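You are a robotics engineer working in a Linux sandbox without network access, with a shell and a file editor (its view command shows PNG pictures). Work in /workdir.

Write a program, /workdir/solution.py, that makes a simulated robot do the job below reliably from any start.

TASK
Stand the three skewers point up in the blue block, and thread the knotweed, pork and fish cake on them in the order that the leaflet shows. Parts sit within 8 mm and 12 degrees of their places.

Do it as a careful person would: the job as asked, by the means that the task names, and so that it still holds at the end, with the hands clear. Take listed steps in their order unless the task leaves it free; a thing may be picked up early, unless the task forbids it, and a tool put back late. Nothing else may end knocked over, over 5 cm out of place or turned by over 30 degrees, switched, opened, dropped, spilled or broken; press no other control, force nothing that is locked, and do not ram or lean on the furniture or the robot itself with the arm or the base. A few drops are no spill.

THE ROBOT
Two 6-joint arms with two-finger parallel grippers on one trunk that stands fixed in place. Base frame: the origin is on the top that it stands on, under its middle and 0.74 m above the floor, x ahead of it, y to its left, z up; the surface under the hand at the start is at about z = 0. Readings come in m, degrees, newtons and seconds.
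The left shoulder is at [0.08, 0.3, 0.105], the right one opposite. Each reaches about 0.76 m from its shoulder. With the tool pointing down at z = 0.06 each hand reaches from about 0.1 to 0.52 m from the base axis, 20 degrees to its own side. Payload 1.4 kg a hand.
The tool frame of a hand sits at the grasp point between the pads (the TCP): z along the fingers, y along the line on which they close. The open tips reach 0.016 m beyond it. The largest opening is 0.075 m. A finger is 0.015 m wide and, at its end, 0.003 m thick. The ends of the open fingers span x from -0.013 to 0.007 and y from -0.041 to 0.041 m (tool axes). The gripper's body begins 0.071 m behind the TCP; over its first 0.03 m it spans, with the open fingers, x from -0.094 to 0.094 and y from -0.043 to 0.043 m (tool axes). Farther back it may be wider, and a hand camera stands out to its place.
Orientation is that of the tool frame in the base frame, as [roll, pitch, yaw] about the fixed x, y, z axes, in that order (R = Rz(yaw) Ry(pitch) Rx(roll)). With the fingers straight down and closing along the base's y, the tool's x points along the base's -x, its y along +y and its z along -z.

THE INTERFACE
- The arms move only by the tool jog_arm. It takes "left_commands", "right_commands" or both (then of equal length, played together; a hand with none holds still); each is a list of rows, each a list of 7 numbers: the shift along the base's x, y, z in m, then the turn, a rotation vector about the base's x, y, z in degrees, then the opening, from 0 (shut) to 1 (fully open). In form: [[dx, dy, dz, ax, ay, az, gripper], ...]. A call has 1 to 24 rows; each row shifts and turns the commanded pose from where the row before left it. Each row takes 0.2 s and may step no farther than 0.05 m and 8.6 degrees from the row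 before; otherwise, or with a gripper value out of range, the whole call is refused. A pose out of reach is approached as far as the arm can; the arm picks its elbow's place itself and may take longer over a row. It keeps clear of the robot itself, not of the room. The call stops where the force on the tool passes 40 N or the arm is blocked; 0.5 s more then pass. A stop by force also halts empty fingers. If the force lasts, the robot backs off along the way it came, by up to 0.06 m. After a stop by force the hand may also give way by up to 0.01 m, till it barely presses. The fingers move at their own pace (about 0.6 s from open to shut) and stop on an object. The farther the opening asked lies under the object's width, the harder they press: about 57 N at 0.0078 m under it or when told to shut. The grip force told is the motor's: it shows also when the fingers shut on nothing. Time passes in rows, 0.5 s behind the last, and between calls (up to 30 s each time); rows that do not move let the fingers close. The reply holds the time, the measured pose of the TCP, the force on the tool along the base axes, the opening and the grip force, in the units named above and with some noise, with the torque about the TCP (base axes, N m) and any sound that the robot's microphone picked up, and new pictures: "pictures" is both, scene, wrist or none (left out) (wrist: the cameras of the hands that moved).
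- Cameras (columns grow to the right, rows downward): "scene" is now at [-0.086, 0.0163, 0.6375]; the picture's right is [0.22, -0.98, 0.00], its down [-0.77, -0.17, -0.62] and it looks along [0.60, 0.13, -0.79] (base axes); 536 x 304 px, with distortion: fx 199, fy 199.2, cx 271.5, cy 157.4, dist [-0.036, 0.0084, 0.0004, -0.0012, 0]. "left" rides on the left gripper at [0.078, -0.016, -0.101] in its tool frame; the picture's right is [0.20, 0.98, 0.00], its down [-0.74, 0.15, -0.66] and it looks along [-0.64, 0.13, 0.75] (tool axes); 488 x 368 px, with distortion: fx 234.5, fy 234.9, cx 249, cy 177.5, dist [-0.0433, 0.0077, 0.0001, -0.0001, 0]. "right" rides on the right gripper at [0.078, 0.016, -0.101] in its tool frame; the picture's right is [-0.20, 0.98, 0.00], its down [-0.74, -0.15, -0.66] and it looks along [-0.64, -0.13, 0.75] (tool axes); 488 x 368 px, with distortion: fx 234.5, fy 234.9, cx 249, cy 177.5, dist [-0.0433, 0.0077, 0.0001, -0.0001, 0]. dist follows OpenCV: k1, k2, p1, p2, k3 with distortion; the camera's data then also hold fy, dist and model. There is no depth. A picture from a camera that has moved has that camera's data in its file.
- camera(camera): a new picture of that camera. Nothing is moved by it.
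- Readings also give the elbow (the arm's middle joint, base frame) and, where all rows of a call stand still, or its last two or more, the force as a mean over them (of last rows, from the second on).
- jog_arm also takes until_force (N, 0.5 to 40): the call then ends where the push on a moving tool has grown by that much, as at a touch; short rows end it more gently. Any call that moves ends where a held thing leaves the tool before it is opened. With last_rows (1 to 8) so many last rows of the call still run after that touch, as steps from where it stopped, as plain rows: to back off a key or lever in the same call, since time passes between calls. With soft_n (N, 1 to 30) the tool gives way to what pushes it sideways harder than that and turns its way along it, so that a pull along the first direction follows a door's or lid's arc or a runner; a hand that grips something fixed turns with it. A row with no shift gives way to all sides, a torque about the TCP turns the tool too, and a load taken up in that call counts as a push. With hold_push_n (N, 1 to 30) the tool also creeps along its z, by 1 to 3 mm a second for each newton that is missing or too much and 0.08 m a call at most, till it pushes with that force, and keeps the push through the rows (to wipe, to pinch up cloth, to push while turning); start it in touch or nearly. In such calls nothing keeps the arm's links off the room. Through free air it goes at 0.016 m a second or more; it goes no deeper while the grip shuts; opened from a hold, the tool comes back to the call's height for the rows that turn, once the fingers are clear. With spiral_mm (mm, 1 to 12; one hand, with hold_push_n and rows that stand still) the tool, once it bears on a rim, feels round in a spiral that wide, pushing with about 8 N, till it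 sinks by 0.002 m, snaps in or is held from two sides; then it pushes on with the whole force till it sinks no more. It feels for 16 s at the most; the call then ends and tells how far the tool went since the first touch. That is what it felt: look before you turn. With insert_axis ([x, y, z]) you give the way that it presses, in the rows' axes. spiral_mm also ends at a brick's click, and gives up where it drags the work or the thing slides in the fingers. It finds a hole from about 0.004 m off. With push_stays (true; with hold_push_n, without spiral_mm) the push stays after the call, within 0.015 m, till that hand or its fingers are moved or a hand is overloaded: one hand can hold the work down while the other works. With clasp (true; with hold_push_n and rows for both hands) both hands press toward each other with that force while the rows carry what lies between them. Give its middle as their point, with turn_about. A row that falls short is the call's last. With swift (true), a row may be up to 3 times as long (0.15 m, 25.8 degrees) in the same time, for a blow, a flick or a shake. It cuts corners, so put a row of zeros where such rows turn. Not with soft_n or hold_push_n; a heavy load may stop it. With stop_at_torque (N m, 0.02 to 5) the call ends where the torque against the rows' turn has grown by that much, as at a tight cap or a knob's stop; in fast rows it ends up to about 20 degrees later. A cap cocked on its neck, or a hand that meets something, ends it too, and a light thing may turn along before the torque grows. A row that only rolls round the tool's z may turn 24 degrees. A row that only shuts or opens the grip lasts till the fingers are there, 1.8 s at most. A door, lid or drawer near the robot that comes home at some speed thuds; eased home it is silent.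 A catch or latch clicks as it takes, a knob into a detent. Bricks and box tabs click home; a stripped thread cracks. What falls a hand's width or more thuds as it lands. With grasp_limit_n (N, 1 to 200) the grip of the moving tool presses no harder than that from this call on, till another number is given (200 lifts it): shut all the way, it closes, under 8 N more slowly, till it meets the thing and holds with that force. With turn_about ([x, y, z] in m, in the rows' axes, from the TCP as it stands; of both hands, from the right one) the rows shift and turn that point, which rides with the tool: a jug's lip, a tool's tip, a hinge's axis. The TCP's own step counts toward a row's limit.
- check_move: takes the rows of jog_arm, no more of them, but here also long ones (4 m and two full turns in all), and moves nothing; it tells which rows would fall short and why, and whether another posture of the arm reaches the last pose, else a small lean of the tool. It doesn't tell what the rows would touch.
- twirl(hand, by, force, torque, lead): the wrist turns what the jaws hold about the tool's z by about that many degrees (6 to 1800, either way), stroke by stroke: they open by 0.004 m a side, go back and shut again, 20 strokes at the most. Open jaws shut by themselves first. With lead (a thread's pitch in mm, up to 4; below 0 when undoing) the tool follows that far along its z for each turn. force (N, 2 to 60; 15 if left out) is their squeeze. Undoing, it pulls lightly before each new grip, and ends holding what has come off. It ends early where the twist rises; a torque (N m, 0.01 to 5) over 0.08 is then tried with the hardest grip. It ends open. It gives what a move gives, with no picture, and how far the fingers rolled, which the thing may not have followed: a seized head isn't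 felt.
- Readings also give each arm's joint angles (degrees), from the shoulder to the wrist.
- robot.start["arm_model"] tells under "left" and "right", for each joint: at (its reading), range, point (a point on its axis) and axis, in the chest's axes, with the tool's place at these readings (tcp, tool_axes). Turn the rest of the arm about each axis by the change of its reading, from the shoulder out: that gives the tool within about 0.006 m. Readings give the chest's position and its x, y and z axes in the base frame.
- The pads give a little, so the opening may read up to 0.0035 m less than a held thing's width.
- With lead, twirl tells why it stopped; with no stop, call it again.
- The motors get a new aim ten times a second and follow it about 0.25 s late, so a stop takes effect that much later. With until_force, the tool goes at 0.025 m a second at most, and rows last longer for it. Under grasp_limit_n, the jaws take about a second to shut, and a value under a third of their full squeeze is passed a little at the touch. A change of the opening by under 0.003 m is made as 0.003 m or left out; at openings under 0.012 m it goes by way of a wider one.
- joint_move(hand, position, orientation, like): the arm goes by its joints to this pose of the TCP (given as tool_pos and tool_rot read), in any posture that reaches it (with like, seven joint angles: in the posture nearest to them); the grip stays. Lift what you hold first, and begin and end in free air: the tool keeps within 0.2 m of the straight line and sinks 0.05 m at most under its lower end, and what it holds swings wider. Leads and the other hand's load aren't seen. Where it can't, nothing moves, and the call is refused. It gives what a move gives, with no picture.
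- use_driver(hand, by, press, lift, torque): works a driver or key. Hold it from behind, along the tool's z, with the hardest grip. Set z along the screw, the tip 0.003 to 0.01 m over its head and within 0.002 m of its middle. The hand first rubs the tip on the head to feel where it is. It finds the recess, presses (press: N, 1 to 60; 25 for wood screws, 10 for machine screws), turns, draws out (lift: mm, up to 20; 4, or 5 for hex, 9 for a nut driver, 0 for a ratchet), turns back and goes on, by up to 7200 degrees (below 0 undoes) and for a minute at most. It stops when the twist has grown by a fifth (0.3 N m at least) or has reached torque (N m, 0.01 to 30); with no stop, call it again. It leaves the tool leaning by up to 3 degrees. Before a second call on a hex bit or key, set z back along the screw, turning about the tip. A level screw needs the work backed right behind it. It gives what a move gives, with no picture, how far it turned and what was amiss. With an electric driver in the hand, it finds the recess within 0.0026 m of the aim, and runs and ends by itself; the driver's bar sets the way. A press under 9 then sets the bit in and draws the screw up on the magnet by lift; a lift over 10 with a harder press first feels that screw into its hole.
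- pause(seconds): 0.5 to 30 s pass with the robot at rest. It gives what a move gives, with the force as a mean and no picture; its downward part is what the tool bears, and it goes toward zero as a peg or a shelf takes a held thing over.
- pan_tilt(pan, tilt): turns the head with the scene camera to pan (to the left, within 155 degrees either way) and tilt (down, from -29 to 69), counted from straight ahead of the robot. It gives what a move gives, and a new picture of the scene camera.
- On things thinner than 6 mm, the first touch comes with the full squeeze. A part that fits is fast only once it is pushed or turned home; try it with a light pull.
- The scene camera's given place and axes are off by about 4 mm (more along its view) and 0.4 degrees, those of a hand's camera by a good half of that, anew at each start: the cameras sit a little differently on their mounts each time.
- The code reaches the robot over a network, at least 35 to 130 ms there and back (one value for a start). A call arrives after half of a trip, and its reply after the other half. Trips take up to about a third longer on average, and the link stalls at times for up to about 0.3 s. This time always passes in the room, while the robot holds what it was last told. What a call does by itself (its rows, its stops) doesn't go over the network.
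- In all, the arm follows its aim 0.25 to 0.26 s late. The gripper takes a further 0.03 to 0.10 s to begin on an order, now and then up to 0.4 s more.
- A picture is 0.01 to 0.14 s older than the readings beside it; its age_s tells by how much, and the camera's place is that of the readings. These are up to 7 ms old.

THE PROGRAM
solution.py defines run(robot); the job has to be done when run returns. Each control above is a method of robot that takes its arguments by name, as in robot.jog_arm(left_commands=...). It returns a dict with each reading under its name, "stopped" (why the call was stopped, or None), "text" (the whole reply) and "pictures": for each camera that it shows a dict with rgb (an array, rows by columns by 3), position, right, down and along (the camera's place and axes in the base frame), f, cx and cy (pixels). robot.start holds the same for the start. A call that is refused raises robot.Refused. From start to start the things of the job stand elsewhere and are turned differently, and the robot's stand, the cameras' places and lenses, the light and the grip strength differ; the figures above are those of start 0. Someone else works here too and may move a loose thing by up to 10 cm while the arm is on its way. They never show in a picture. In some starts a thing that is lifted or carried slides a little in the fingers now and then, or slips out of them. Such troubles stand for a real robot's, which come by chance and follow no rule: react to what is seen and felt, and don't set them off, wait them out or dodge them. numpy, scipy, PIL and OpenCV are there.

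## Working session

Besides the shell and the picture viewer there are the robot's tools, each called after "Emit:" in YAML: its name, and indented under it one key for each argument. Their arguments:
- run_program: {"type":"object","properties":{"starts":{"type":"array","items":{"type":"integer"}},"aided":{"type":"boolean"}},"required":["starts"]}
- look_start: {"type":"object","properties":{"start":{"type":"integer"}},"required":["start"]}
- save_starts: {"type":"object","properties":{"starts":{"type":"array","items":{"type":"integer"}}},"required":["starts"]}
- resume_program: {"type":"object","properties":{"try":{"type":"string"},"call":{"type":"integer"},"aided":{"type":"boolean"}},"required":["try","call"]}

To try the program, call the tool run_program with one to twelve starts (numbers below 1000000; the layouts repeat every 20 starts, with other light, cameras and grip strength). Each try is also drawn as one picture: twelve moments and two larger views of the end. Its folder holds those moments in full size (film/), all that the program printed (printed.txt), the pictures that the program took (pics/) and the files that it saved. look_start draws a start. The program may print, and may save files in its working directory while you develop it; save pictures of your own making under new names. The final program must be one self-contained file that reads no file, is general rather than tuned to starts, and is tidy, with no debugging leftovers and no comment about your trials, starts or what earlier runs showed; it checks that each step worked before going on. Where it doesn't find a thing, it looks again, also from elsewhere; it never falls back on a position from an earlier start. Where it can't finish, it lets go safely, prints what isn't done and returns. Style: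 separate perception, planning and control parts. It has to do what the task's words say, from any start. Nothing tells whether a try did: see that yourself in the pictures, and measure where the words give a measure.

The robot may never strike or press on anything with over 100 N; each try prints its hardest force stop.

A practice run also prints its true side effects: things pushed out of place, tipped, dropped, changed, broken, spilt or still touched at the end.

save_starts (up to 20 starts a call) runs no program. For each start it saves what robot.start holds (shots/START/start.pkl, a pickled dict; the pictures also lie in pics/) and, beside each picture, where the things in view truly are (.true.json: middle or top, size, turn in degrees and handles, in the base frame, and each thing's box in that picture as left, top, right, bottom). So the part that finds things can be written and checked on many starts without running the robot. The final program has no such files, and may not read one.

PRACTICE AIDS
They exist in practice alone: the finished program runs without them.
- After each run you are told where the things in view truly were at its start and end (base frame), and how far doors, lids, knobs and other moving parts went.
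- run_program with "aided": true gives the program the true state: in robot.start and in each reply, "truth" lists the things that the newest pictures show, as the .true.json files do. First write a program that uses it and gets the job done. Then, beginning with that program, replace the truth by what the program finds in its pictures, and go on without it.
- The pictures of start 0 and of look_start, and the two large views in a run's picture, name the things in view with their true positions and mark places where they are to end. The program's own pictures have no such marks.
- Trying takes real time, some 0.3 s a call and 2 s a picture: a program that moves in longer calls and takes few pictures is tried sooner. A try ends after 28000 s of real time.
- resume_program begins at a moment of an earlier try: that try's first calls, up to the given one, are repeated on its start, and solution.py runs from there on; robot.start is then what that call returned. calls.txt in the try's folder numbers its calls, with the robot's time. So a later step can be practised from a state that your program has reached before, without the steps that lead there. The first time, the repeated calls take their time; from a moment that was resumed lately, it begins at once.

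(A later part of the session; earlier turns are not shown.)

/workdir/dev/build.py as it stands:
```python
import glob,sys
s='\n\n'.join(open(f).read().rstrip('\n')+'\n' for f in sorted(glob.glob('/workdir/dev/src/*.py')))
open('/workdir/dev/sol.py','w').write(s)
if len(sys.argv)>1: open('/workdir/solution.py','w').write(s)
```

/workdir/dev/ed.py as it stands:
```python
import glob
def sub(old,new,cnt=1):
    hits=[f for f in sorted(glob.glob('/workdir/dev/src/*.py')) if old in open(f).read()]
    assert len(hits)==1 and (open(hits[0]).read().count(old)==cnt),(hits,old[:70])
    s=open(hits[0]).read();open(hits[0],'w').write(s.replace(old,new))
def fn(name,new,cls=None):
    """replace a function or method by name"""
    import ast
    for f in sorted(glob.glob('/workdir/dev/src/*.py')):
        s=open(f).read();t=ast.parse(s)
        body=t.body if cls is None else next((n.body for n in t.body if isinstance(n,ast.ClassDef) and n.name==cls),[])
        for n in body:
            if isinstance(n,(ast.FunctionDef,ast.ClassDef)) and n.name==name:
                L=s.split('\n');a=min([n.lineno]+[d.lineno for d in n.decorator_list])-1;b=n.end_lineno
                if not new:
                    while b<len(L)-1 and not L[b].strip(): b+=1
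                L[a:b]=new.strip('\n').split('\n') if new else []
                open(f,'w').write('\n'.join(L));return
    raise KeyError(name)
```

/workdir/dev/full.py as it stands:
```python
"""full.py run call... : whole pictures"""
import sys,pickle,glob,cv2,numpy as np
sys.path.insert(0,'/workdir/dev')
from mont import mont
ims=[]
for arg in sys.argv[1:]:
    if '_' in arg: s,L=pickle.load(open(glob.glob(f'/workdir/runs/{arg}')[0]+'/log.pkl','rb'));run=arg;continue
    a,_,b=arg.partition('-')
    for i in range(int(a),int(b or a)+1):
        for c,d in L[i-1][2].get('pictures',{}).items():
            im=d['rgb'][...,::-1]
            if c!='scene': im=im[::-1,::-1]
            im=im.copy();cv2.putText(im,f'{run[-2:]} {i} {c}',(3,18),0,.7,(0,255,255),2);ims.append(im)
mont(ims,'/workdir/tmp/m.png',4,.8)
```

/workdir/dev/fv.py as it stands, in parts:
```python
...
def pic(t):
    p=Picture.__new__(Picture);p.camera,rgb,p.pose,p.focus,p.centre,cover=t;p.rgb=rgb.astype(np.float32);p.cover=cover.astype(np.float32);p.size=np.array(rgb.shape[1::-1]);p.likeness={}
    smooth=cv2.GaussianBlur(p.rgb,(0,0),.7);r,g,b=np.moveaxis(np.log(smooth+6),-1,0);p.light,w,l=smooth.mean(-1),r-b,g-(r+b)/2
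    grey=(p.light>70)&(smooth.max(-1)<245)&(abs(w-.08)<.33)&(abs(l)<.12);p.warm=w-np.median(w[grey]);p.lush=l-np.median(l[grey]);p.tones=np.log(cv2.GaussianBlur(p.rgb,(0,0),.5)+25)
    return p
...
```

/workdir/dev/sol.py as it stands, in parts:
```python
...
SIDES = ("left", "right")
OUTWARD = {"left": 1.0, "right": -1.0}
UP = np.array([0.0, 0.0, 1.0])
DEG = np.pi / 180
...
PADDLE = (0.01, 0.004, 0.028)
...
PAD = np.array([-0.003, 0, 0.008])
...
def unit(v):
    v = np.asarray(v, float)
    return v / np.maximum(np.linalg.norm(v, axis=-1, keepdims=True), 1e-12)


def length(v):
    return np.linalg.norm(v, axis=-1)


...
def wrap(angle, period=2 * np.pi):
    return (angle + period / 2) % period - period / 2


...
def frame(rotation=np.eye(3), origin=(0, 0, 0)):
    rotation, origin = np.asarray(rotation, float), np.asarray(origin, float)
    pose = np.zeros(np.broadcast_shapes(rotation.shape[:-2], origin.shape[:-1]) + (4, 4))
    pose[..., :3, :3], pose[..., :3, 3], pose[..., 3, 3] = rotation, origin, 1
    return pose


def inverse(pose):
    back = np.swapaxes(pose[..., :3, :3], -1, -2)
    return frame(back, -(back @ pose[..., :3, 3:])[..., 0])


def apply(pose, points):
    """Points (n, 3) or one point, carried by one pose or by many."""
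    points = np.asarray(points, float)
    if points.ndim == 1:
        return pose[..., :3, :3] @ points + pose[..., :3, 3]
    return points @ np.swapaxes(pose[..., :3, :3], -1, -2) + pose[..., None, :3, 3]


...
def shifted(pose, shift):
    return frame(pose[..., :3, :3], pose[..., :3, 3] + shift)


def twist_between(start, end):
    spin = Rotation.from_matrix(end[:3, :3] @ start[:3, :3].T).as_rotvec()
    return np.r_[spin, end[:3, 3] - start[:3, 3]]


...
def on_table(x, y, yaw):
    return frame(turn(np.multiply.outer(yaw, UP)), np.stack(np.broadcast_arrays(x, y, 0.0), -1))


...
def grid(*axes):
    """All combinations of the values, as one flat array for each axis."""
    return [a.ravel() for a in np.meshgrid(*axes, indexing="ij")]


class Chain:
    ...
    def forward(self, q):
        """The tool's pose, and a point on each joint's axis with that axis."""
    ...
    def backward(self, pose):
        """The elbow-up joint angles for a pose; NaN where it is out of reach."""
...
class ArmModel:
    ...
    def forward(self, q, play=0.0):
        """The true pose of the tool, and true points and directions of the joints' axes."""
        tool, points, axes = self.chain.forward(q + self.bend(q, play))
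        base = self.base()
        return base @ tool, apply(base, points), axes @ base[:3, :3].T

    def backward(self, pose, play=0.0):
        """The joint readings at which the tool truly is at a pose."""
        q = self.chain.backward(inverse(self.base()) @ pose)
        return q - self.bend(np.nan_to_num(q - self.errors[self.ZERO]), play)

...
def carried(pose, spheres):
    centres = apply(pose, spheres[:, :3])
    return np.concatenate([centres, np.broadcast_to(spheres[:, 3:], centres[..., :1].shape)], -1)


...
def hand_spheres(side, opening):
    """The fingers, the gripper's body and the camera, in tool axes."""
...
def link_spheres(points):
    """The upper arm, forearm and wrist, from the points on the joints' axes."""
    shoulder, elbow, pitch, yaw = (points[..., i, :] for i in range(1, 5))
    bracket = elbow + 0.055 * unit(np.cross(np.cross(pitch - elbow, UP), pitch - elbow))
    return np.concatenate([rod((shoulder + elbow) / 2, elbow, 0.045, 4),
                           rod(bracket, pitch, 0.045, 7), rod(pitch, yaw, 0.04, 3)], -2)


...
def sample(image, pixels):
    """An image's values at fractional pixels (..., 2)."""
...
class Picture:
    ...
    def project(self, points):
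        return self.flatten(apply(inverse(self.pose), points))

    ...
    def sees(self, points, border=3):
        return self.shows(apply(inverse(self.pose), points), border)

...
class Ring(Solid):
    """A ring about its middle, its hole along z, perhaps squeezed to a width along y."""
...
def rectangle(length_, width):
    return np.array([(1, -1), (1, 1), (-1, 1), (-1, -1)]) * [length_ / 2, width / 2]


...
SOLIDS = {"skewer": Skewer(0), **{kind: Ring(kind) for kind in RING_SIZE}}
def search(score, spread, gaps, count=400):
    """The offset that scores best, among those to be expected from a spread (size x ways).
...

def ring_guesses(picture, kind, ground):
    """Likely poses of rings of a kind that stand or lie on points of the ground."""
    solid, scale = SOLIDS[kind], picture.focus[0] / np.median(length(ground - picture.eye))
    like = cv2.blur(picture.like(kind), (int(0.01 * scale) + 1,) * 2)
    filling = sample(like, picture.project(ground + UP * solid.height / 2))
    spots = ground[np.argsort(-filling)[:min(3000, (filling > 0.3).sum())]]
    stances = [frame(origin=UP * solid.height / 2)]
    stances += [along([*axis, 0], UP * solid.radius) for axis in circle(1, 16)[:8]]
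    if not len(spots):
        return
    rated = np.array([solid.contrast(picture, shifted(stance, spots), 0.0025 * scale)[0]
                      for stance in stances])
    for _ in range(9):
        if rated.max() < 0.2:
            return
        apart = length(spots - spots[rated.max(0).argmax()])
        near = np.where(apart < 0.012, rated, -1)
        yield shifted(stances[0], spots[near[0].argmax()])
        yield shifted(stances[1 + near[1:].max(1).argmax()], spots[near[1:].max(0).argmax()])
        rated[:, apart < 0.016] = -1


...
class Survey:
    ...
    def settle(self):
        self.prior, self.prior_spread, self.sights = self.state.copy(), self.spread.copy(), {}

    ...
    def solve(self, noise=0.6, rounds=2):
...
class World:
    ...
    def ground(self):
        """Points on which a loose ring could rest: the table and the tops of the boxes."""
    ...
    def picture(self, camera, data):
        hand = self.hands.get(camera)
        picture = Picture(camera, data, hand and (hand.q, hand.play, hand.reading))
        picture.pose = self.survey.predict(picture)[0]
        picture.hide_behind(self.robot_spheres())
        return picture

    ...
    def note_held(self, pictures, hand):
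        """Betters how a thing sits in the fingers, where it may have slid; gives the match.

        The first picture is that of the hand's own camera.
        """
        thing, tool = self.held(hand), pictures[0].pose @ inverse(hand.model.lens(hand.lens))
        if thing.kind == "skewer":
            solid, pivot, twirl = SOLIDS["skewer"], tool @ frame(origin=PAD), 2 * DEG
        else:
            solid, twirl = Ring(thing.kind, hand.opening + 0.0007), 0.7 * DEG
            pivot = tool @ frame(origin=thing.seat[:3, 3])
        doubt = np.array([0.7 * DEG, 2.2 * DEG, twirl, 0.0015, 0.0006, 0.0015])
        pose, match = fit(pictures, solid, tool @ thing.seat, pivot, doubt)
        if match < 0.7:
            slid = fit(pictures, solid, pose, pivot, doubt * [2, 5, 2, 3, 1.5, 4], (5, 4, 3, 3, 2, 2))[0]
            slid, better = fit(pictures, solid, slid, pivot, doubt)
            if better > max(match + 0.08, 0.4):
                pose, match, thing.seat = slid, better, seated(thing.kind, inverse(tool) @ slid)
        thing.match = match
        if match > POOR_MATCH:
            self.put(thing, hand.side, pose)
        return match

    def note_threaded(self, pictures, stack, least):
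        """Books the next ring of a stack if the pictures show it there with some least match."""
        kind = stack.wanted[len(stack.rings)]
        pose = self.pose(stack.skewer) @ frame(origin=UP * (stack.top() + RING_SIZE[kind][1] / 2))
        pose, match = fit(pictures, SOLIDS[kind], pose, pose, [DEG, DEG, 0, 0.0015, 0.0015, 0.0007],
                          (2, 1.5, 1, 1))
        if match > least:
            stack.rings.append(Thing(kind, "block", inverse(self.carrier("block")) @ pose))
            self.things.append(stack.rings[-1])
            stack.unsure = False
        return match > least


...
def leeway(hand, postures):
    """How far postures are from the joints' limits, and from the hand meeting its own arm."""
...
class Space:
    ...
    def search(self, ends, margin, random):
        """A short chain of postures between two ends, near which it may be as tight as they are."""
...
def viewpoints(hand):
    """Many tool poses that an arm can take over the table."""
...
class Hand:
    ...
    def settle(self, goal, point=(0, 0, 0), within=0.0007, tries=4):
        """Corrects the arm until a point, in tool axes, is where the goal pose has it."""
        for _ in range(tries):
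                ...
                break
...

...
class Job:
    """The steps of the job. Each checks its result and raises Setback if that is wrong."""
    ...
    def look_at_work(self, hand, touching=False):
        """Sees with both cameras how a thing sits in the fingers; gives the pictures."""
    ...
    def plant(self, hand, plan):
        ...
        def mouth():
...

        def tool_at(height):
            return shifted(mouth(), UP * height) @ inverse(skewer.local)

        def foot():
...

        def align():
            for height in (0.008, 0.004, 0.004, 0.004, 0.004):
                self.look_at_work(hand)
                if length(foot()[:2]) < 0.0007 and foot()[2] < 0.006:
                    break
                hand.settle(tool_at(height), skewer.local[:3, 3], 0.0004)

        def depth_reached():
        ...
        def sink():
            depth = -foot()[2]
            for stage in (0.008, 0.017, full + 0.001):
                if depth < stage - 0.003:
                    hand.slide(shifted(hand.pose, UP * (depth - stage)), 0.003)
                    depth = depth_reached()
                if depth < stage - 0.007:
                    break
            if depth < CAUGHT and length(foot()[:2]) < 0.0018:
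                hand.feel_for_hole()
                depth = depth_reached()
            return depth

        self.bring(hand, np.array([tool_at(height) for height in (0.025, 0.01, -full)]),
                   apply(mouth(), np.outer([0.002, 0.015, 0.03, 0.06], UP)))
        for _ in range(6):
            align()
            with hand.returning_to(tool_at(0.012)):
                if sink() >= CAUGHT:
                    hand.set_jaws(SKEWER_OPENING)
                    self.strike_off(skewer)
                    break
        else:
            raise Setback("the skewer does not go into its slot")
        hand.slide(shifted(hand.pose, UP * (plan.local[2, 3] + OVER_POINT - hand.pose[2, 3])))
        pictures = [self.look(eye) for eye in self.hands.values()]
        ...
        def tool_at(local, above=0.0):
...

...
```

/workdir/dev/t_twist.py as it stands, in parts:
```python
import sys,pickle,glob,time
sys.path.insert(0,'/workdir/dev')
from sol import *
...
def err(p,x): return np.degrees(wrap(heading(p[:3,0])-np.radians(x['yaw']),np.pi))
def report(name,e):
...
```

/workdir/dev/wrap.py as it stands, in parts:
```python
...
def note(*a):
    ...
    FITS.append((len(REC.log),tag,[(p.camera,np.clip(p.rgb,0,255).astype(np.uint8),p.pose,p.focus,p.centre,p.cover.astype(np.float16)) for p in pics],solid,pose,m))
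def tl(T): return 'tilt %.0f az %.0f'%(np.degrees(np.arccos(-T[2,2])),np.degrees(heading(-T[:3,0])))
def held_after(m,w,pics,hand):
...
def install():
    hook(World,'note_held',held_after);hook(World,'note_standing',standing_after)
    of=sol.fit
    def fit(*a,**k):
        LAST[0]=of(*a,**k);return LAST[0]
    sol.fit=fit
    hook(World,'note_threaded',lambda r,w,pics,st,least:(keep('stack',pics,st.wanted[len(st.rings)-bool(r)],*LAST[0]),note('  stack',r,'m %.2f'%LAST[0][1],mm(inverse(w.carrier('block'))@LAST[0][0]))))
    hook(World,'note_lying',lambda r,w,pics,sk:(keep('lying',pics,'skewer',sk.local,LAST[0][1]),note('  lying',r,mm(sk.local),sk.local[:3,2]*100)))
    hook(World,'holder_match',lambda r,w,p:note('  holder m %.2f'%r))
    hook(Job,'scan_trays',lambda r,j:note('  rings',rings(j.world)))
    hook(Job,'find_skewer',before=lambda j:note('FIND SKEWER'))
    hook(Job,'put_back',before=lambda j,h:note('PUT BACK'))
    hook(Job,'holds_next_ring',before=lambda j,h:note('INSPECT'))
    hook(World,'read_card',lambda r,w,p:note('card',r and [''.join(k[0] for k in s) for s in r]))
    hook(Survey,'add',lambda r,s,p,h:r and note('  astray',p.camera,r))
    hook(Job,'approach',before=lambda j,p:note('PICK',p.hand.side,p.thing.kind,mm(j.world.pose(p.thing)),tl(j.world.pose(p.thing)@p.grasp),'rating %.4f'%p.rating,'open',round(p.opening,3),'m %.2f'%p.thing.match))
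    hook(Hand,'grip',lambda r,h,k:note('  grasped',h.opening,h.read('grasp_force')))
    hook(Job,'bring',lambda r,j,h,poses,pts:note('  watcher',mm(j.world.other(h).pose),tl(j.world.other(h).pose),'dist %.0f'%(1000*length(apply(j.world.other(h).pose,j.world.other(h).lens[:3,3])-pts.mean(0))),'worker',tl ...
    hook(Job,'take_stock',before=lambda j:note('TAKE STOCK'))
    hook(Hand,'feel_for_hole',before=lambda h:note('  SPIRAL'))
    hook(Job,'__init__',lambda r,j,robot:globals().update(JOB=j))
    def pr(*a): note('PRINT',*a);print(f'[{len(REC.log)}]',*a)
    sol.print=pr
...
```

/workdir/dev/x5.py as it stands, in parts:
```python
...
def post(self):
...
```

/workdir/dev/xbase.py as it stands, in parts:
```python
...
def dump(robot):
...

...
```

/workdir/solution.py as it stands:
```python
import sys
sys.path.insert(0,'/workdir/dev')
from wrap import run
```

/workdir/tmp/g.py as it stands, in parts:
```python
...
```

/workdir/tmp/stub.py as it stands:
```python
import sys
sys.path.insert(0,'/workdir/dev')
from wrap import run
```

```bash
cd /workdir; export OPENBLAS_NUM_THREADS=1; cat > tmp/e.py <<'E'
import sys;sys.path.insert(0,'dev')
from ed import *
sub('''def ring_guesses(picture''','''def paddle_misfits(picture, pose, twists):
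    """For each twist of a skewer about its axis, how badly the paddle fits a picture.

    The colours across the paddle are taken to come in four even bands: two faces and the ground.
    """
    eye = apply(inverse(pose), picture.eye)
    outline, across = np.c_[rectangle(*PADDLE[:2]), np.zeros(4)], unit(np.cross(UP, eye))
    steps = np.linspace(-1, 1, 41) * ((outline @ across).max() + 0.003)
    end = min(0.001 + 0.0055 * eye[2] / length(eye[:2]), 0.011)
    heights = np.linspace(end, PADDLE[2] - end, 16)
    points = apply(pose, heights[:, None, None] * UP + steps[:, None] * across)
    if picture.sees(points).mean() < 0.9:
        return np.zeros(len(twists))
    colours = 255 * ((sample(picture.rgb, picture.project(points)).clip(1) / 255) ** 2.2).mean(0)

    twist, shift = grid(twists, np.linspace(-0.0015, 0.0015, 21))
    corners = apply(on_table(0, 0, twist), outline)
    half = (corners @ across).max(1) - 0.0001
    crease = corners[np.arange(len(corners)), (corners @ eye).argmax(1)] @ across
    borders = np.c_[-half, np.clip(crease, -half, half), half] + shift[:, None]
    blur = 0.82 * length(eye) / picture.focus[0]
    passed = 0.5 + 0.5 * np.tanh((steps - borders[..., None]) / blur)
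    bands, alike = -np.diff(passed, axis=1, prepend=1, append=0), np.array([0, 0.14, -0.14, 0])
    sums = bands @ colours
    tints = np.linalg.solve(bands @ np.swapaxes(bands, 1, 2) + np.outer(alike, alike), sums)
    residues = ((colours ** 2).sum() - (tints * sums).sum((1, 2))) / colours.size
    return np.log(residues.reshape(len(twists), -1).min(1) + 0.5)


def paddle_twist(pictures, pose):
    """How far a skewer is twisted about its axis from a pose."""
    twists = DEG * np.arange(-20, 21)
    cost = 7 * sum(paddle_misfits(picture, pose, twists) for picture in pictures)
    cost += 0.5 * (twists / (7 * DEG)) ** 2
    return np.average(twists, weights=np.exp(cost.min() - cost))


def ring_guesses(picture''')
sub('''        if thing.kind == "skewer":
            solid, pivot, twirl = SOLIDS["skewer"], tool @ frame(origin=PAD), 2 * DEG
        else:
            solid, twirl = Ring(thing.kind, hand.opening + 0.0007), 0.7 * DEG
            pivot = tool @ frame(origin=thing.seat[:3, 3])
        doubt = np.array([0.7 * DEG, 2.2 * DEG, twirl, 0.0015, 0.0006, 0.0015])
''','''        if thing.kind == "skewer":
            solid, pivot = SOLIDS["skewer"], tool @ frame(origin=PAD)
        else:
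            solid = Ring(thing.kind, hand.opening + 0.0007)
            pivot = tool @ frame(origin=thing.seat[:3, 3])
        doubt = np.array([0.7 * DEG, 2.2 * DEG, 0.7 * DEG, 0.0015, 0.0006, 0.0015])
''')
sub('''    def note_threaded(self''','''    def note_twist(self, pictures, skewer):
        """Betters how far a held skewer has rolled between the pads."""
        roll = on_table(0, 0, paddle_twist(pictures, self.pose(skewer)))
        skewer.seat, skewer.local = skewer.seat @ roll, skewer.local @ roll

    def note_threaded(self''')
E
python3 tmp/e.py; python3 dev/build.py; cat > tmp/v.py <<'E'
import sys;sys.path.insert(0,'/workdir/dev')
from t_twist import *
e=[]
for d,n,ps,pose,m,x in D:
    if pose[2,3]<.046 or d=='014_start17': continue
    ps=[pic(p) for p in ps];e.append(err(pose,x)+np.degrees(paddle_twist(ps,pose)))
report('new',e)
E
python3 tmp/v.py
```

```text
new n 187 abs pct 50/80/90/95/100 [1.2 2.5 3.9 5.  8.2] mean -0.2
```

```bash
cd /workdir; export OPENBLAS_NUM_THREADS=1; cat > tmp/e.py <<'E'
import sys;sys.path.insert(0,'dev')
from ed import *
sub('''        def tool_at(height):
            return shifted(mouth(), UP * height) @ inverse(skewer.local)
''','''        def tool_at(height, twist=0):
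            return shifted(mouth(), UP * height) @ on_table(0, 0, twist) @ inverse(skewer.local)
''')
sub('''        def align():
            for height in (0.008, 0.004, 0.004, 0.004, 0.004):
                self.look_at_work(hand)
                if length(foot()[:2]) < 0.0007 and foot()[2] < 0.006:
                    break
                hand.settle(tool_at(height), skewer.local[:3, 3], 0.0004)
''','''        def align(twist):
            world.note_twist(self.look_at_work(hand), skewer)
            for height in (0.008, 0.004, 0.004, 0.004, 0.004):
                hand.settle(tool_at(height, twist), skewer.local[:3, 3], 0.0004)
                self.look_at_work(hand)
                if length(foot()[:2]) < 0.0007 and foot()[2] < 0.006:
                    break
''')
sub('''        for _ in range(6):
            align()
''','''        for twist in (0, 0, 4, -4, 7, -7):
            align(twist * DEG)
''')
sub("if depth < stage - 0.007:","if depth < stage - 0.006:")
E
python3 tmp/e.py; python3 dev/build.py; grep -B6 -A6 Setback runs/016_start7/notes.txt | cut -c1-260; grep -h "STOP\|TEXT" runs/016_*/notes.txt | sed 's/^\[[0-9]*\]//;s/row [0-9]*/row/g' | cut -c1-150 | sort | uniq -c; for s in 0 1 2 5 6 7 8 9; do echo $s $(grep -h grasped runs/016_start$s/notes.txt | awk '$3>0.01{printf "%.1f/%s ",$3*1000,$4}'); echo "   stack" $(grep -h "stack " runs/016_start$s/notes.txt | awk '{printf "%s%s ",substr($3,1,1),$5}'); done
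```

```text
[149] TEXT right hand out of reach, approached as far as the arm can: row 5 (row 5: the arm would meet the robot's body; short by 0.012 m and 4.0 degrees)
[150] TEXT right hand out of reach, approached as far as the arm can: row 1 (row 1: the arm would meet the robot's body; short by 0.018 m and 6.0 degrees)
[151] TEXT right hand out of reach, approached as far as the arm can: row 1 (row 1: the arm would meet the robot's body; short by 0.022 m and 6.0 degrees)
[152] TEXT right hand out of reach, approached as far as the arm can: row 1 (row 1: the arm would meet the robot's body; short by 0.023 m and 6.0 degrees)
[153] TEXT right hand out of reach, approached as far as the arm can: row 1 (row 1: the arm would meet the robot's body; short by 0.006 m and 6.0 degrees)
[154] TEXT right hand out of reach, approached as far as the arm can: row 1 (row 1: the arm would meet the robot's body; short by 0.006 m and 6.0 degrees)
[154] PRINT Setback: the right arm does not get to its goal.
[154] TAKE STOCK
[160]   watcher [ 138.4 -147.   133.9] tilt 67 az -12 dist 261 worker tilt 25 az -38 down to 118
[162]   held skewer m 0.72 tool [42.7 -2.5 97.2] ang -24.3 block [61.4 -0.8 68.2] lean [-0.8  0.1] spin 1.6 F [-0.5, 2.3, -0.9] op 0.0027 51.8
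[168]   held skewer m 0.64 tool [43.5 -3.  97.5] ang -25.3 block [60.8 -1.2 44.5] lean [0.9 0.7] spin -0.0 F [-2.4, 5.7, -2.7] op 0.0027 51.3
[174]   held skewer m 0.65 tool [42.7 -2.2 98.5] ang -24.6 block [63.1  1.8 45.5] lean [-0.8 -1. ] spin -1.0 F [0.6, 0.4, -0.2] op 0.0027 51.1
[180]   held skewer m 0.67 tool [42.5 -2.6 97.5] ang -24.8 block [62.1 -0.7 43.7] lean [0.1 0.4] spin 1.2 F [-1.7, 5.8, -2.0] op 0.0027 50.7
      1  STOP stopped in row (left hand): it sank and bears again, or is held from two sides; the commanded pose is now the measured one
      7  STOP stopped in row (right hand): the held thing left the tool; the commanded pose is now the measured one
      2  TEXT right hand out of reach, approached as far as the arm can: row (row: the arm would meet the robot's body; short by 0.006 m and 6.0 degrees)
      1  TEXT right hand out of reach, approached as far as the arm can: row (row: the arm would meet the robot's body; short by 0.012 m and 4.0 degrees)
      1  TEXT right hand out of reach, approached as far as the arm can: row (row: the arm would meet the robot's body; short by 0.018 m and 6.0 degrees)
      1  TEXT right hand out of reach, approached as far as the arm can: row (row: the arm would meet the robot's body; short by 0.022 m and 6.0 degrees)
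      1  TEXT right hand out of reach, approached as far as the arm can: row (row: the arm would meet the robot's body; short by 0.023 m and 6.0 degrees)
0 21.5/7.5 17.4/7.6 21.8/2.9 16.3/10.6 20.7/7.6 16.3/6.7 20.7/6.5 16.3/11.1 22.2/3.2 17.0/7.3 21.8/2.6 16.3/6.2
   stack T0.56 T0.72 T0.72 T0.78 T0.73 T0.87 T0.74 T0.85 T0.91 T0.85 T0.87 T0.77
1 21.0/6.8 16.4/5.2 23.4/1.7 16.1/8.2 21.0/6.8 16.8/10.5 22.0/7.0 16.1/6.4 23.4/1.8 16.4/4.8 22.4/2.3 16.1/7.2
   stack T0.69 T0.66 T0.78 T0.85 T0.77 T0.82 T0.77 T0.79 T0.74 T0.72 T0.75 T0.73
2 22.0/2.7 16.9/9.9 22.0/6.4 17.3/9.0 20.9/6.1 17.3/7.3 22.7/2.3 16.2/7.3 22.3/6.5 16.2/5.9 23.0/1.8 16.2/4.7
   stack T0.82 T0.62 T0.57 T0.81 T0.57 T0.84 T0.83 T0.88 T0.72 T0.76 T0.78 T0.73
5 22.5/4.7 16.8/6.5 22.1/2.4 17.2/7.8 22.7/3.6 16.8/9.3 21.0/7.2 16.2/7.6 22.5/2.3 16.2/6.1 22.5/2.1 16.4/4.6
   stack T0.70 T0.64 T0.84 T0.82 T0.87 T0.85 T0.77 T0.92 T0.75 T0.64 T0.75 T0.89
6 23.0/1.9 16.6/7.4 20.9/6.9 16.6/7.3 21.1/6.6 16.1/11.0 22.1/3.0 16.1/10.7 20.9/6.2 16.3/4.8 22.1/4.7 16.3/6.7
   stack T0.82 T0.61 T0.62 T0.73 T0.66 T0.84 T0.79 T0.89 T0.64 T0.80 T0.83 T0.80
7 23.2/4.1 17.1/8.9 22.0/6.8 16.3/9.4 22.4/4.5 16.7/10.0 22.0/2.9 17.5/7.0 22.4/3.3 17.5/6.8 23.6/2.1 16.3/4.3
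   stack T0.77 T0.84 T0.74 T0.95 T0.90 T0.88 T0.81 T0.88 T0.74 T0.84 T0.87 T0.79
8 22.8/4.0 16.3/9.9 21.8/4.4 17.3/9.6 21.4/6.7 16.0/10.5 23.0/3.2 16.8/6.5 22.1/7.2 16.2/6.2 23.0/4.0 16.3/4.7
   stack T0.82 T0.75 T0.64 T0.86 T0.81 T0.86 T0.87 T0.85 T0.82 T0.82 T0.82 T0.83
9 20.9/4.9 16.9/10.8 23.0/2.0 16.1/8.8 20.7/7.5 16.9/6.7 22.4/4.0 17.1/7.5 22.2/2.3 17.1/7.5 22.2/2.3 16.3/6.5
   stack T0.46 T0.49 T0.68 T0.78 T0.79 T0.84 T0.59 T0.73 T0.81 T0.75 T0.73 T0.79
```

```bash
cd /workdir; export OPENBLAS_NUM_THREADS=1; sed -i 's/01\[245\]/01[2456]/' tmp/g.py; python3 tmp/g.py; python3 - <<'E'
import pickle,sys
sys.path.insert(0,'dev')
from sol import *
np.set_printoptions(precision=0,suppress=True,linewidth=200)
A,B,M=pickle.load(open('tmp/guard.pkl','rb'))
for d,i,s,q in B:
    if d[:3]!='012':
        T,p,_=M[s].chain.forward(q);print(d,i,s,np.degrees(q),'tool',T[:3,3]*1000,'cam',apply(T,(.084,-.016*OUTWARD[s],-.107))*1000,'body',apply(T,(-.095,0,-.07))*1000,'wrist',p[4]*1000,p[3]*1000,'elbow',p[2]*1000)
E
python3 dev/full.py 016_start7 147 2>&1 | tail -1; sed -n '/\[14[0-9]\]/p' runs/016_start7/notes.txt | cut -c1-150 | head
```

```text
014_start15 699 left [125. -58. 153.  63. 168.  70.] tool [135. 139. 139.] cam [ 29. 201.  78.] body [ 99. 174. 245.] wrist [ -4. 209. 229.] [ 33. 262. 283.] elbow [177. 466. 247.]
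014_start17 347 right [ 89. -26. 152.  53. 139. -88.] tool [ 219. -164.   99.] cam [ 191. -186.  231.] body [ 104. -157.   72.] wrist [  65. -121.  175.] [  64. -162.  248.] elbow [  58. -396.  342.]
014_start17 348 right [ 89. -26. 152.  53. 139. -88.] tool [ 219. -164.   99.] cam [ 191. -186.  231.] body [ 104. -157.   72.] wrist [  65. -121.  175.] [  64. -162.  248.] elbow [  58. -396.  342.]
014_start17 349 right [ 88. -26. 152.  53. 139. -88.] tool [ 219. -164.   99.] cam [ 191. -187.  231.] body [ 104. -157.   72.] wrist [  65. -122.  175.] [  64. -164.  248.] elbow [  58. -398.  341.]
014_start17 350 right [ 88. -26. 152.  53. 139. -88.] tool [ 219. -164.   99.] cam [ 191. -187.  231.] body [ 104. -157.   72.] wrist [  65. -121.  175.] [  64. -163.  248.] elbow [  58. -397.  342.]
014_start17 351 right [ 88. -26. 152.  53. 139. -88.] tool [ 219. -164.   99.] cam [ 191. -187.  231.] body [ 104. -157.   72.] wrist [  65. -122.  175.] [  64. -164.  248.] elbow [  58. -398.  341.]
014_start17 352 right [ 88. -26. 152.  53. 139. -88.] tool [ 219. -164.   99.] cam [ 191. -187.  231.] body [ 104. -157.   72.] wrist [  65. -122.  175.] [  64. -164.  248.] elbow [  58. -398.  341.]
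016_start7 149 right [ 81. -33. 154.  52. 137. -76.] tool [ 228. -202.   93.] cam [ 196. -247.  218.] body [ 120. -158.   76.] wrist [  87. -137.  181.] [  79. -184.  250.] elbow [  41. -421.  327.]
016_start7 150 right [ 81. -33. 154.  52. 137. -76.] tool [ 228. -202.   93.] cam [ 196. -247.  218.] body [ 120. -159.   77.] wrist [  87. -137.  181.] [  79. -184.  250.] elbow [  41. -421.  327.]
016_start7 151 right [ 81. -33. 154.  52. 137. -76.] tool [ 228. -202.   93.] cam [ 196. -247.  218.] body [ 120. -159.   77.] wrist [  87. -137.  181.] [  79. -184.  250.] elbow [  41. -421.  327.]
016_start7 152 right [ 81. -33. 154.  52. 137. -76.] tool [ 228. -202.   93.] cam [ 196. -247.  218.] body [ 120. -159.   77.] wrist [  87. -137.  181.] [  79. -184.  250.] elbow [  41. -421.  327.]
016_start7 153 right [ 81. -33. 154.  52. 137. -76.] tool [ 228. -202.   93.] cam [ 196. -247.  218.] body [ 120. -159.   77.] wrist [  87. -137.  181.] [  79. -184.  250.] elbow [  41. -421.  327.]
016_start7 154 right [ 81. -33. 154.  52. 137. -76.] tool [ 228. -202.   93.] cam [ 196. -247.  218.] body [ 120. -159.   77.] wrist [  87. -137.  181.] [  79. -184.  250.] elbow [  41. -421.  327.]
ValueError: max() iterable argument is empty
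[141]   grasped 0.0027 50.7
[143]   holder m 0.60
[145]   holder m 0.62
[149] TEXT right hand out of reach, approached as far as the arm can: row 5 (row 5: the arm would meet the robot's body; short by 0.012 m and 4.0 degr
```

```bash
cd /workdir; export OPENBLAS_NUM_THREADS=1; python3 - <<'E'
import pickle,sys,glob,re
sys.path.insert(0,'dev')
from sol import *
np.set_printoptions(precision=0,suppress=True,linewidth=200)
A,B,M=pickle.load(open('tmp/guard.pkl','rb'))
B=[b for b in B if b[0][:3]!='012'];B=[B[0],B[1],B[7]]
bad={(b[0],b[2]):b[3] for b in B}
A=[a for a in A if (a[0],a[2]) not in bad or abs(a[3]-bad[a[0],a[2]]).max()>.1]
for f in glob.glob('runs/015_*/post.pkl'):
    for s,qs,t in pickle.load(open(f,'rb')):
        m=re.search(r'\(row (\d+): ([^;]*)',t);k=int(m.group(1)) if m else len(qs)
        A+=[('cm',i,s,q) for i,q in enumerate(qs[:k])]
        if m and 'body' in m.group(2): B.append(('cm',k,s,qs[k]))
def sph(L):
    out=[]
    for s in SIDES:
        q=np.array([a[3] for a in L if a[2]==s])
        if len(q):
            T,p,_=M[s].chain.forward(q);h=hand_spheres(s,.075)[::2];out.append(np.concatenate([carried(T,h),link_spheres(p)[:,7:]],1).astype(np.float32))
    return np.concatenate(out)
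SA,SB=sph(A),sph(B);print([b[:3] for s in SIDES for b in B if b[2]==s])
for x in (0,.04,.08):
  for z in (0,.05,.105):
    def g(S): return (np.sqrt((S[...,0]-x)**2+np.maximum(abs(S[...,1])-.2,0)**2+(S[...,2]-z)**2)-S[...,3]).min(1)*1000
    print(x,z,'blocked',g(SB),'free',np.sort(g(SA))[[0,1,2,5,10,20,40]])
E
```

```text
[('014_start15', 699, 'left'), ('014_start17', 347, 'right'), ('016_start7', 149, 'right'), ('cm', 17, 'right'), ('cm', 21, 'right')]
0 0 blocked [ 76. 123. 121. 112. 249.] free [ 68.  70.  73.  82.  86.  94. 106.]
0 0.05 blocked [ 34.  98. 105.  73. 199.] free [18. 21. 24. 35. 43. 53. 67.]
0 0.105 blocked [ 30.  55.  75.  52. 145.] free [ 6.  8.  8. 11. 17. 24. 33.]
0.04 0 blocked [ 72.  93.  88.  75. 247.] free [69. 72. 74. 76. 78. 82. 87.]
0.04 0.05 blocked [ 23.  62.  66.  52. 197.] free [23. 25. 26. 31. 34. 37. 45.]
0.04 0.105 blocked [ -1.  34.  48.  12. 142.] free [-5. -3. -3. -3. -1.  4. 10.]
0.08 0 blocked [ 86.  70.  63.  40. 252.] free [46. 54. 55. 60. 66. 68. 72.]
0.08 0.05 blocked [ 51.  31.  28.  20. 203.] free [ 6. 13. 16. 21. 22. 25. 30.]
0.08 0.105 blocked [ 34.  11.  23.  -1. 149.] free [-26. -19. -12.  -4.  -3.  -1.   2.]
```

```bash
cd /workdir; cat > dev/x6.py <<'E'
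"""normal job, preceded by samples of the guard"""
import wrap,sol,pickle
from sol import *
import wrap
from wrap import note
def guard(self):
    out=[];rnd=np.random.default_rng(int(self.link.readings['left_tool_pos'][2]*1e4)+int(self.link.readings['right_tool_pos'][0]*1e5))
    for hand in self.hands.values():
        P=viewpoints(hand);P=P[rnd.permutation(len(P))[:30000]];q=hand.model.chain.backward(P)
        ok=np.nan_to_num(q[:,2])>128*DEG;P,q=P[ok],q[ok];lee=leeway(hand,q)
        q=q[(lee>-.02)&(lee<.1)&(P[:,2,3]>.05)&(P[:,0,3]>.1)&(P[:,1,3]*OUTWARD[hand.side]>0)][:25]
        for goal in q:
            qs=np.linspace(hand.q,goal,8).tolist();qs=np.array(qs[:5]+np.linspace(qs[5],goal,20).tolist())
            T=hand.model.chain.forward(qs)[0];tw=[twist_between(a,b) for a,b in zip(T,T[1:])]
            try: r=self.link.robot.robot.check_move(**{hand.side+'_commands':[[*map(float,t[3:]),*map(float,np.degrees(t[:3])),1.] for t in tw]});out.append((hand.side,qs,r['text']))
            except Exception as e: note('refused',e)
    pickle.dump(out,open('post.pkl','wb'))
old=Job.carry_out
def carry_out(self):
    guard(self);old(self)
Job.carry_out=carry_out
run=wrap.run
E
sed -i 's/np.arccos(-T\[2,2\])/np.arccos(np.clip(-T[2,2],-1,1))/' dev/wrap.py
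sed -i "s/    hook(Job,'take_stock'/    hook(World,'note_twist',lambda r,w,p,sk:note('  twist to %.1f'%np.degrees(wrap(heading((inverse(w.carrier('block'))@w.pose(sk))[:3,0]),np.pi))))\n    hook(Job,'take_stock'/" dev/wrap.py
sed 's/x5/x6/;s/from wrap/from x6/' tmp/stub.py > solution.py; cat solution.py; export OPENBLAS_NUM_THREADS=1; timeout 300 python3 dev/dry.py 12 | tail -3
```

```text
import sys
sys.path.insert(0,'/workdir/dev')
from x6 import run
[227] Giving up: a step has failed too often.
[229] Not done: 0 skewers are not in the block; not threaded: knotweed, pork, knotweed, knotweed, fish cake, knotweed, pork, fish cake, knotweed, fish cake, knotweed
12 cpu 26 calls 229 rows 1216
```

```bash
cd /workdir; cat dev/dry.py
```

```text
"""Kinematic dry run of the planning on saved starts: perception is stubbed with the truth."""
import sys,os,pickle,json,time,traceback
os.environ['OPENBLAS_NUM_THREADS']='1'
sys.path.insert(0,'/workdir/dev')
import wrap,sol
from sol import *
import wrap
class Fake:
    class Refused(Exception): pass
    def __init__(s,S):
        s.start=pickle.load(open(f'/workdir/shots/{S}/start.pkl','rb'));s.r=dict(s.start)
        s.truth={}
        for c in ('scene','left','right'):
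            for t in json.load(open(f'/workdir/shots/{S}/pics/000_{c}.true.json'))['things']: s.truth[t['name'],tuple(t['centre'])]=t
        for n,c in {17:[('knotweed ring',(.175,.381,.013))],4:[('pork roll',(.228,-.402,.012))]}.get(S,[]): s.truth[n,c]=dict(name=n,centre=c,yaw=0,tilt=0)
        s.ch={k:Chain(s.start['arm_model'][k],s.start['chest position']) for k in SIDES};s.rows=0
        s.lens={k:inverse(s.tool(k))@Picture(k,s.start['pictures'][k]).given for k in SIDES}
    def tool(s,k): return frame(Rotation.from_euler('xyz',s.r[k+'_tool_rot'],degrees=True).as_matrix(),s.r[k+'_tool_pos'])
    def jog_arm(s,**a):
        k=next(k for k in SIDES if k+'_commands' in a);T=s.tool(k)
        for row in a[k+'_commands']:
            assert length(np.array(row[:3]))<.05 and length(np.array(row[3:6]))<8.6,row
            T=nudged(T,np.r_[np.radians(row[3:6]),row[:3]]);s.rows+=1
        q=s.ch[k].backward(T);o=row[6]*.075
        if not np.isfinite(q).all(): return dict(s.r,stopped=None,text='out of reach')
        s.r.update({k+'_tool_pos':T[:3,3],k+'_tool_rot':Rotation.from_matrix(T[:3,:3]).as_euler('xyz',degrees=True),k+'_joint angles':np.insert(np.degrees(q),2,0),k+'_opening':max(o,.0025),k+'_grasp_force':4*(o<.023)})
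        return dict(s.r,stopped=None,text='')
    def camera(s,camera):
        P=s.tool(camera)@s.lens[camera];d=dict(s.start['pictures'][camera],position=P[:3,3],right=P[:3,0],down=P[:3,1],along=P[:3,2])
        return dict(pictures={camera:d},stopped=None,text='')
    def pan_tilt(s,**a): return dict(pictures=s.start['pictures'],stopped=None,text='')
FK=None
def stub():
    ot=World.track;oo=Job.overview
    def overview(j):
        if j.world.card is None: oo(j)
        return False
    Job.overview=overview
    World.track=lambda w,p:ot(w,p) if p.camera=='scene' else []
    sol.fit=lambda pics,solid,pose,*a:(pose,.8)
    World.holder_match=lambda *a:.5
    World.read_card=lambda w,p:[['pork','knotweed']*2,['knotweed','fish cake','knotweed','pork'],['fish cake','knotweed']*2]
    def note_rings(w,p):
        if not hasattr(w,'got'):
            w.got=1
            for t in FK.truth.values():
                k=next((k for k in RING_SIZE if t['name'].startswith(k) and 'tray' not in t['name']),None)
                if k:
                    y=np.radians(t['yaw'])
                    w.things.append(Thing(k,'table',frame(origin=t['centre']) if t['tilt']<45 else along([np.cos(y),np.sin(y),0],t['centre']),.7))
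            for k,n in (('knotweed',6),('pork',3),('fish cake',3)):
                while len(w.loose(k))<n:
                    P=np.array([r.local[:3,3] for r in w.loose(*RING_SIZE)]);m=np.mean([r.local[:3,3] for r in w.loose(k)],0)
                    c=m+np.stack(grid(np.arange(-.04,.041,.01),np.arange(-.05,.051,.01),[0]),-1);c=c[length(c[:,None]-P).min(1).argmax()]
                    w.things.append(Thing(k,'table',frame(origin=[*c[:2],.012]),.7))
    World.note_rings=note_rings
    def ft(pics,g):
        for t in FK.truth.values():
            if 'tray' in t['name'] and length(np.subtract(t['centre'][:2],g[-1][:2]))<.1: return on_table(*t['centre'][:2],np.radians(t['yaw']))
        return on_table(*g[-1])
    sol.find_tray=ft
def dry(S,out,tweak=None):
    global FK
    FK=Fake(S);wrap.F=out;wrap.REC=wrap.Rec(FK);t=time.process_time()
    if tweak: tweak(FK)
    try: sol.run(wrap.REC)
    except Exception: print(traceback.format_exc()[-1200:])
    print(S,'cpu %.0f calls %d rows %d'%(time.process_time()-t,len(wrap.REC.log),FK.rows),flush=True)
if __name__=='__main__':
    Job.ATTEMPTS=3;stub();wrap.install();wrap.keep=lambda *a:0
    for S in map(int,sys.argv[1:]): dry(S,open(f'/workdir/tmp/dry{S}.txt','w'))
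```

```bash
cd /workdir; ls; cat solution.py; cat x6.py 2>/dev/null || cat dev/x6.py; wc -l dev/src/*; cat dev/build.py; cat tmp/stub.py
```

```text
dev
pics
runs
shots
solution.py
start0
tmp
import sys
sys.path.insert(0,'/workdir/dev')
from x6 import run
"""normal job, preceded by samples of the guard"""
import wrap,sol,pickle
from sol import *
import wrap
from wrap import note
def guard(self):
    out=[];rnd=np.random.default_rng(int(self.link.readings['left_tool_pos'][2]*1e4)+int(self.link.readings['right_tool_pos'][0]*1e5))
    for hand in self.hands.values():
        P=viewpoints(hand);P=P[rnd.permutation(len(P))[:30000]];q=hand.model.chain.backward(P)
        ok=np.nan_to_num(q[:,2])>128*DEG;P,q=P[ok],q[ok];lee=leeway(hand,q)
        q=q[(lee>-.02)&(lee<.1)&(P[:,2,3]>.05)&(P[:,0,3]>.1)&(P[:,1,3]*OUTWARD[hand.side]>0)][:25]
        for goal in q:
            qs=np.linspace(hand.q,goal,8).tolist();qs=np.array(qs[:5]+np.linspace(qs[5],goal,20).tolist())
            T=hand.model.chain.forward(qs)[0];tw=[twist_between(a,b) for a,b in zip(T,T[1:])]
            try: r=self.link.robot.robot.check_move(**{hand.side+'_commands':[[*map(float,t[3:]),*map(float,np.degrees(t[:3])),1.] for t in tw]});out.append((hand.side,qs,r['text']))
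            except Exception as e: note('refused',e)
    pickle.dump(out,open('post.pkl','wb'))
old=Job.carry_out
def carry_out(self):
    guard(self);old(self)
Job.carry_out=carry_out
run=wrap.run
   277 dev/src/00_head.py
    46 dev/src/05_body.py
   642 dev/src/10_vision.py
   312 dev/src/20_world.py
   523 dev/src/30_plan.py
   138 dev/src/40_hand.py
   493 dev/src/50_job.py
  2431 total
import glob,sys
s='\n\n'.join(open(f).read().rstrip('\n')+'\n' for f in sorted(glob.glob('/workdir/dev/src/*.py')))
open('/workdir/dev/sol.py','w').write(s)
if len(sys.argv)>1: open('/workdir/solution.py','w').write(s)
import sys
sys.path.insert(0,'/workdir/dev')
from wrap import run
```

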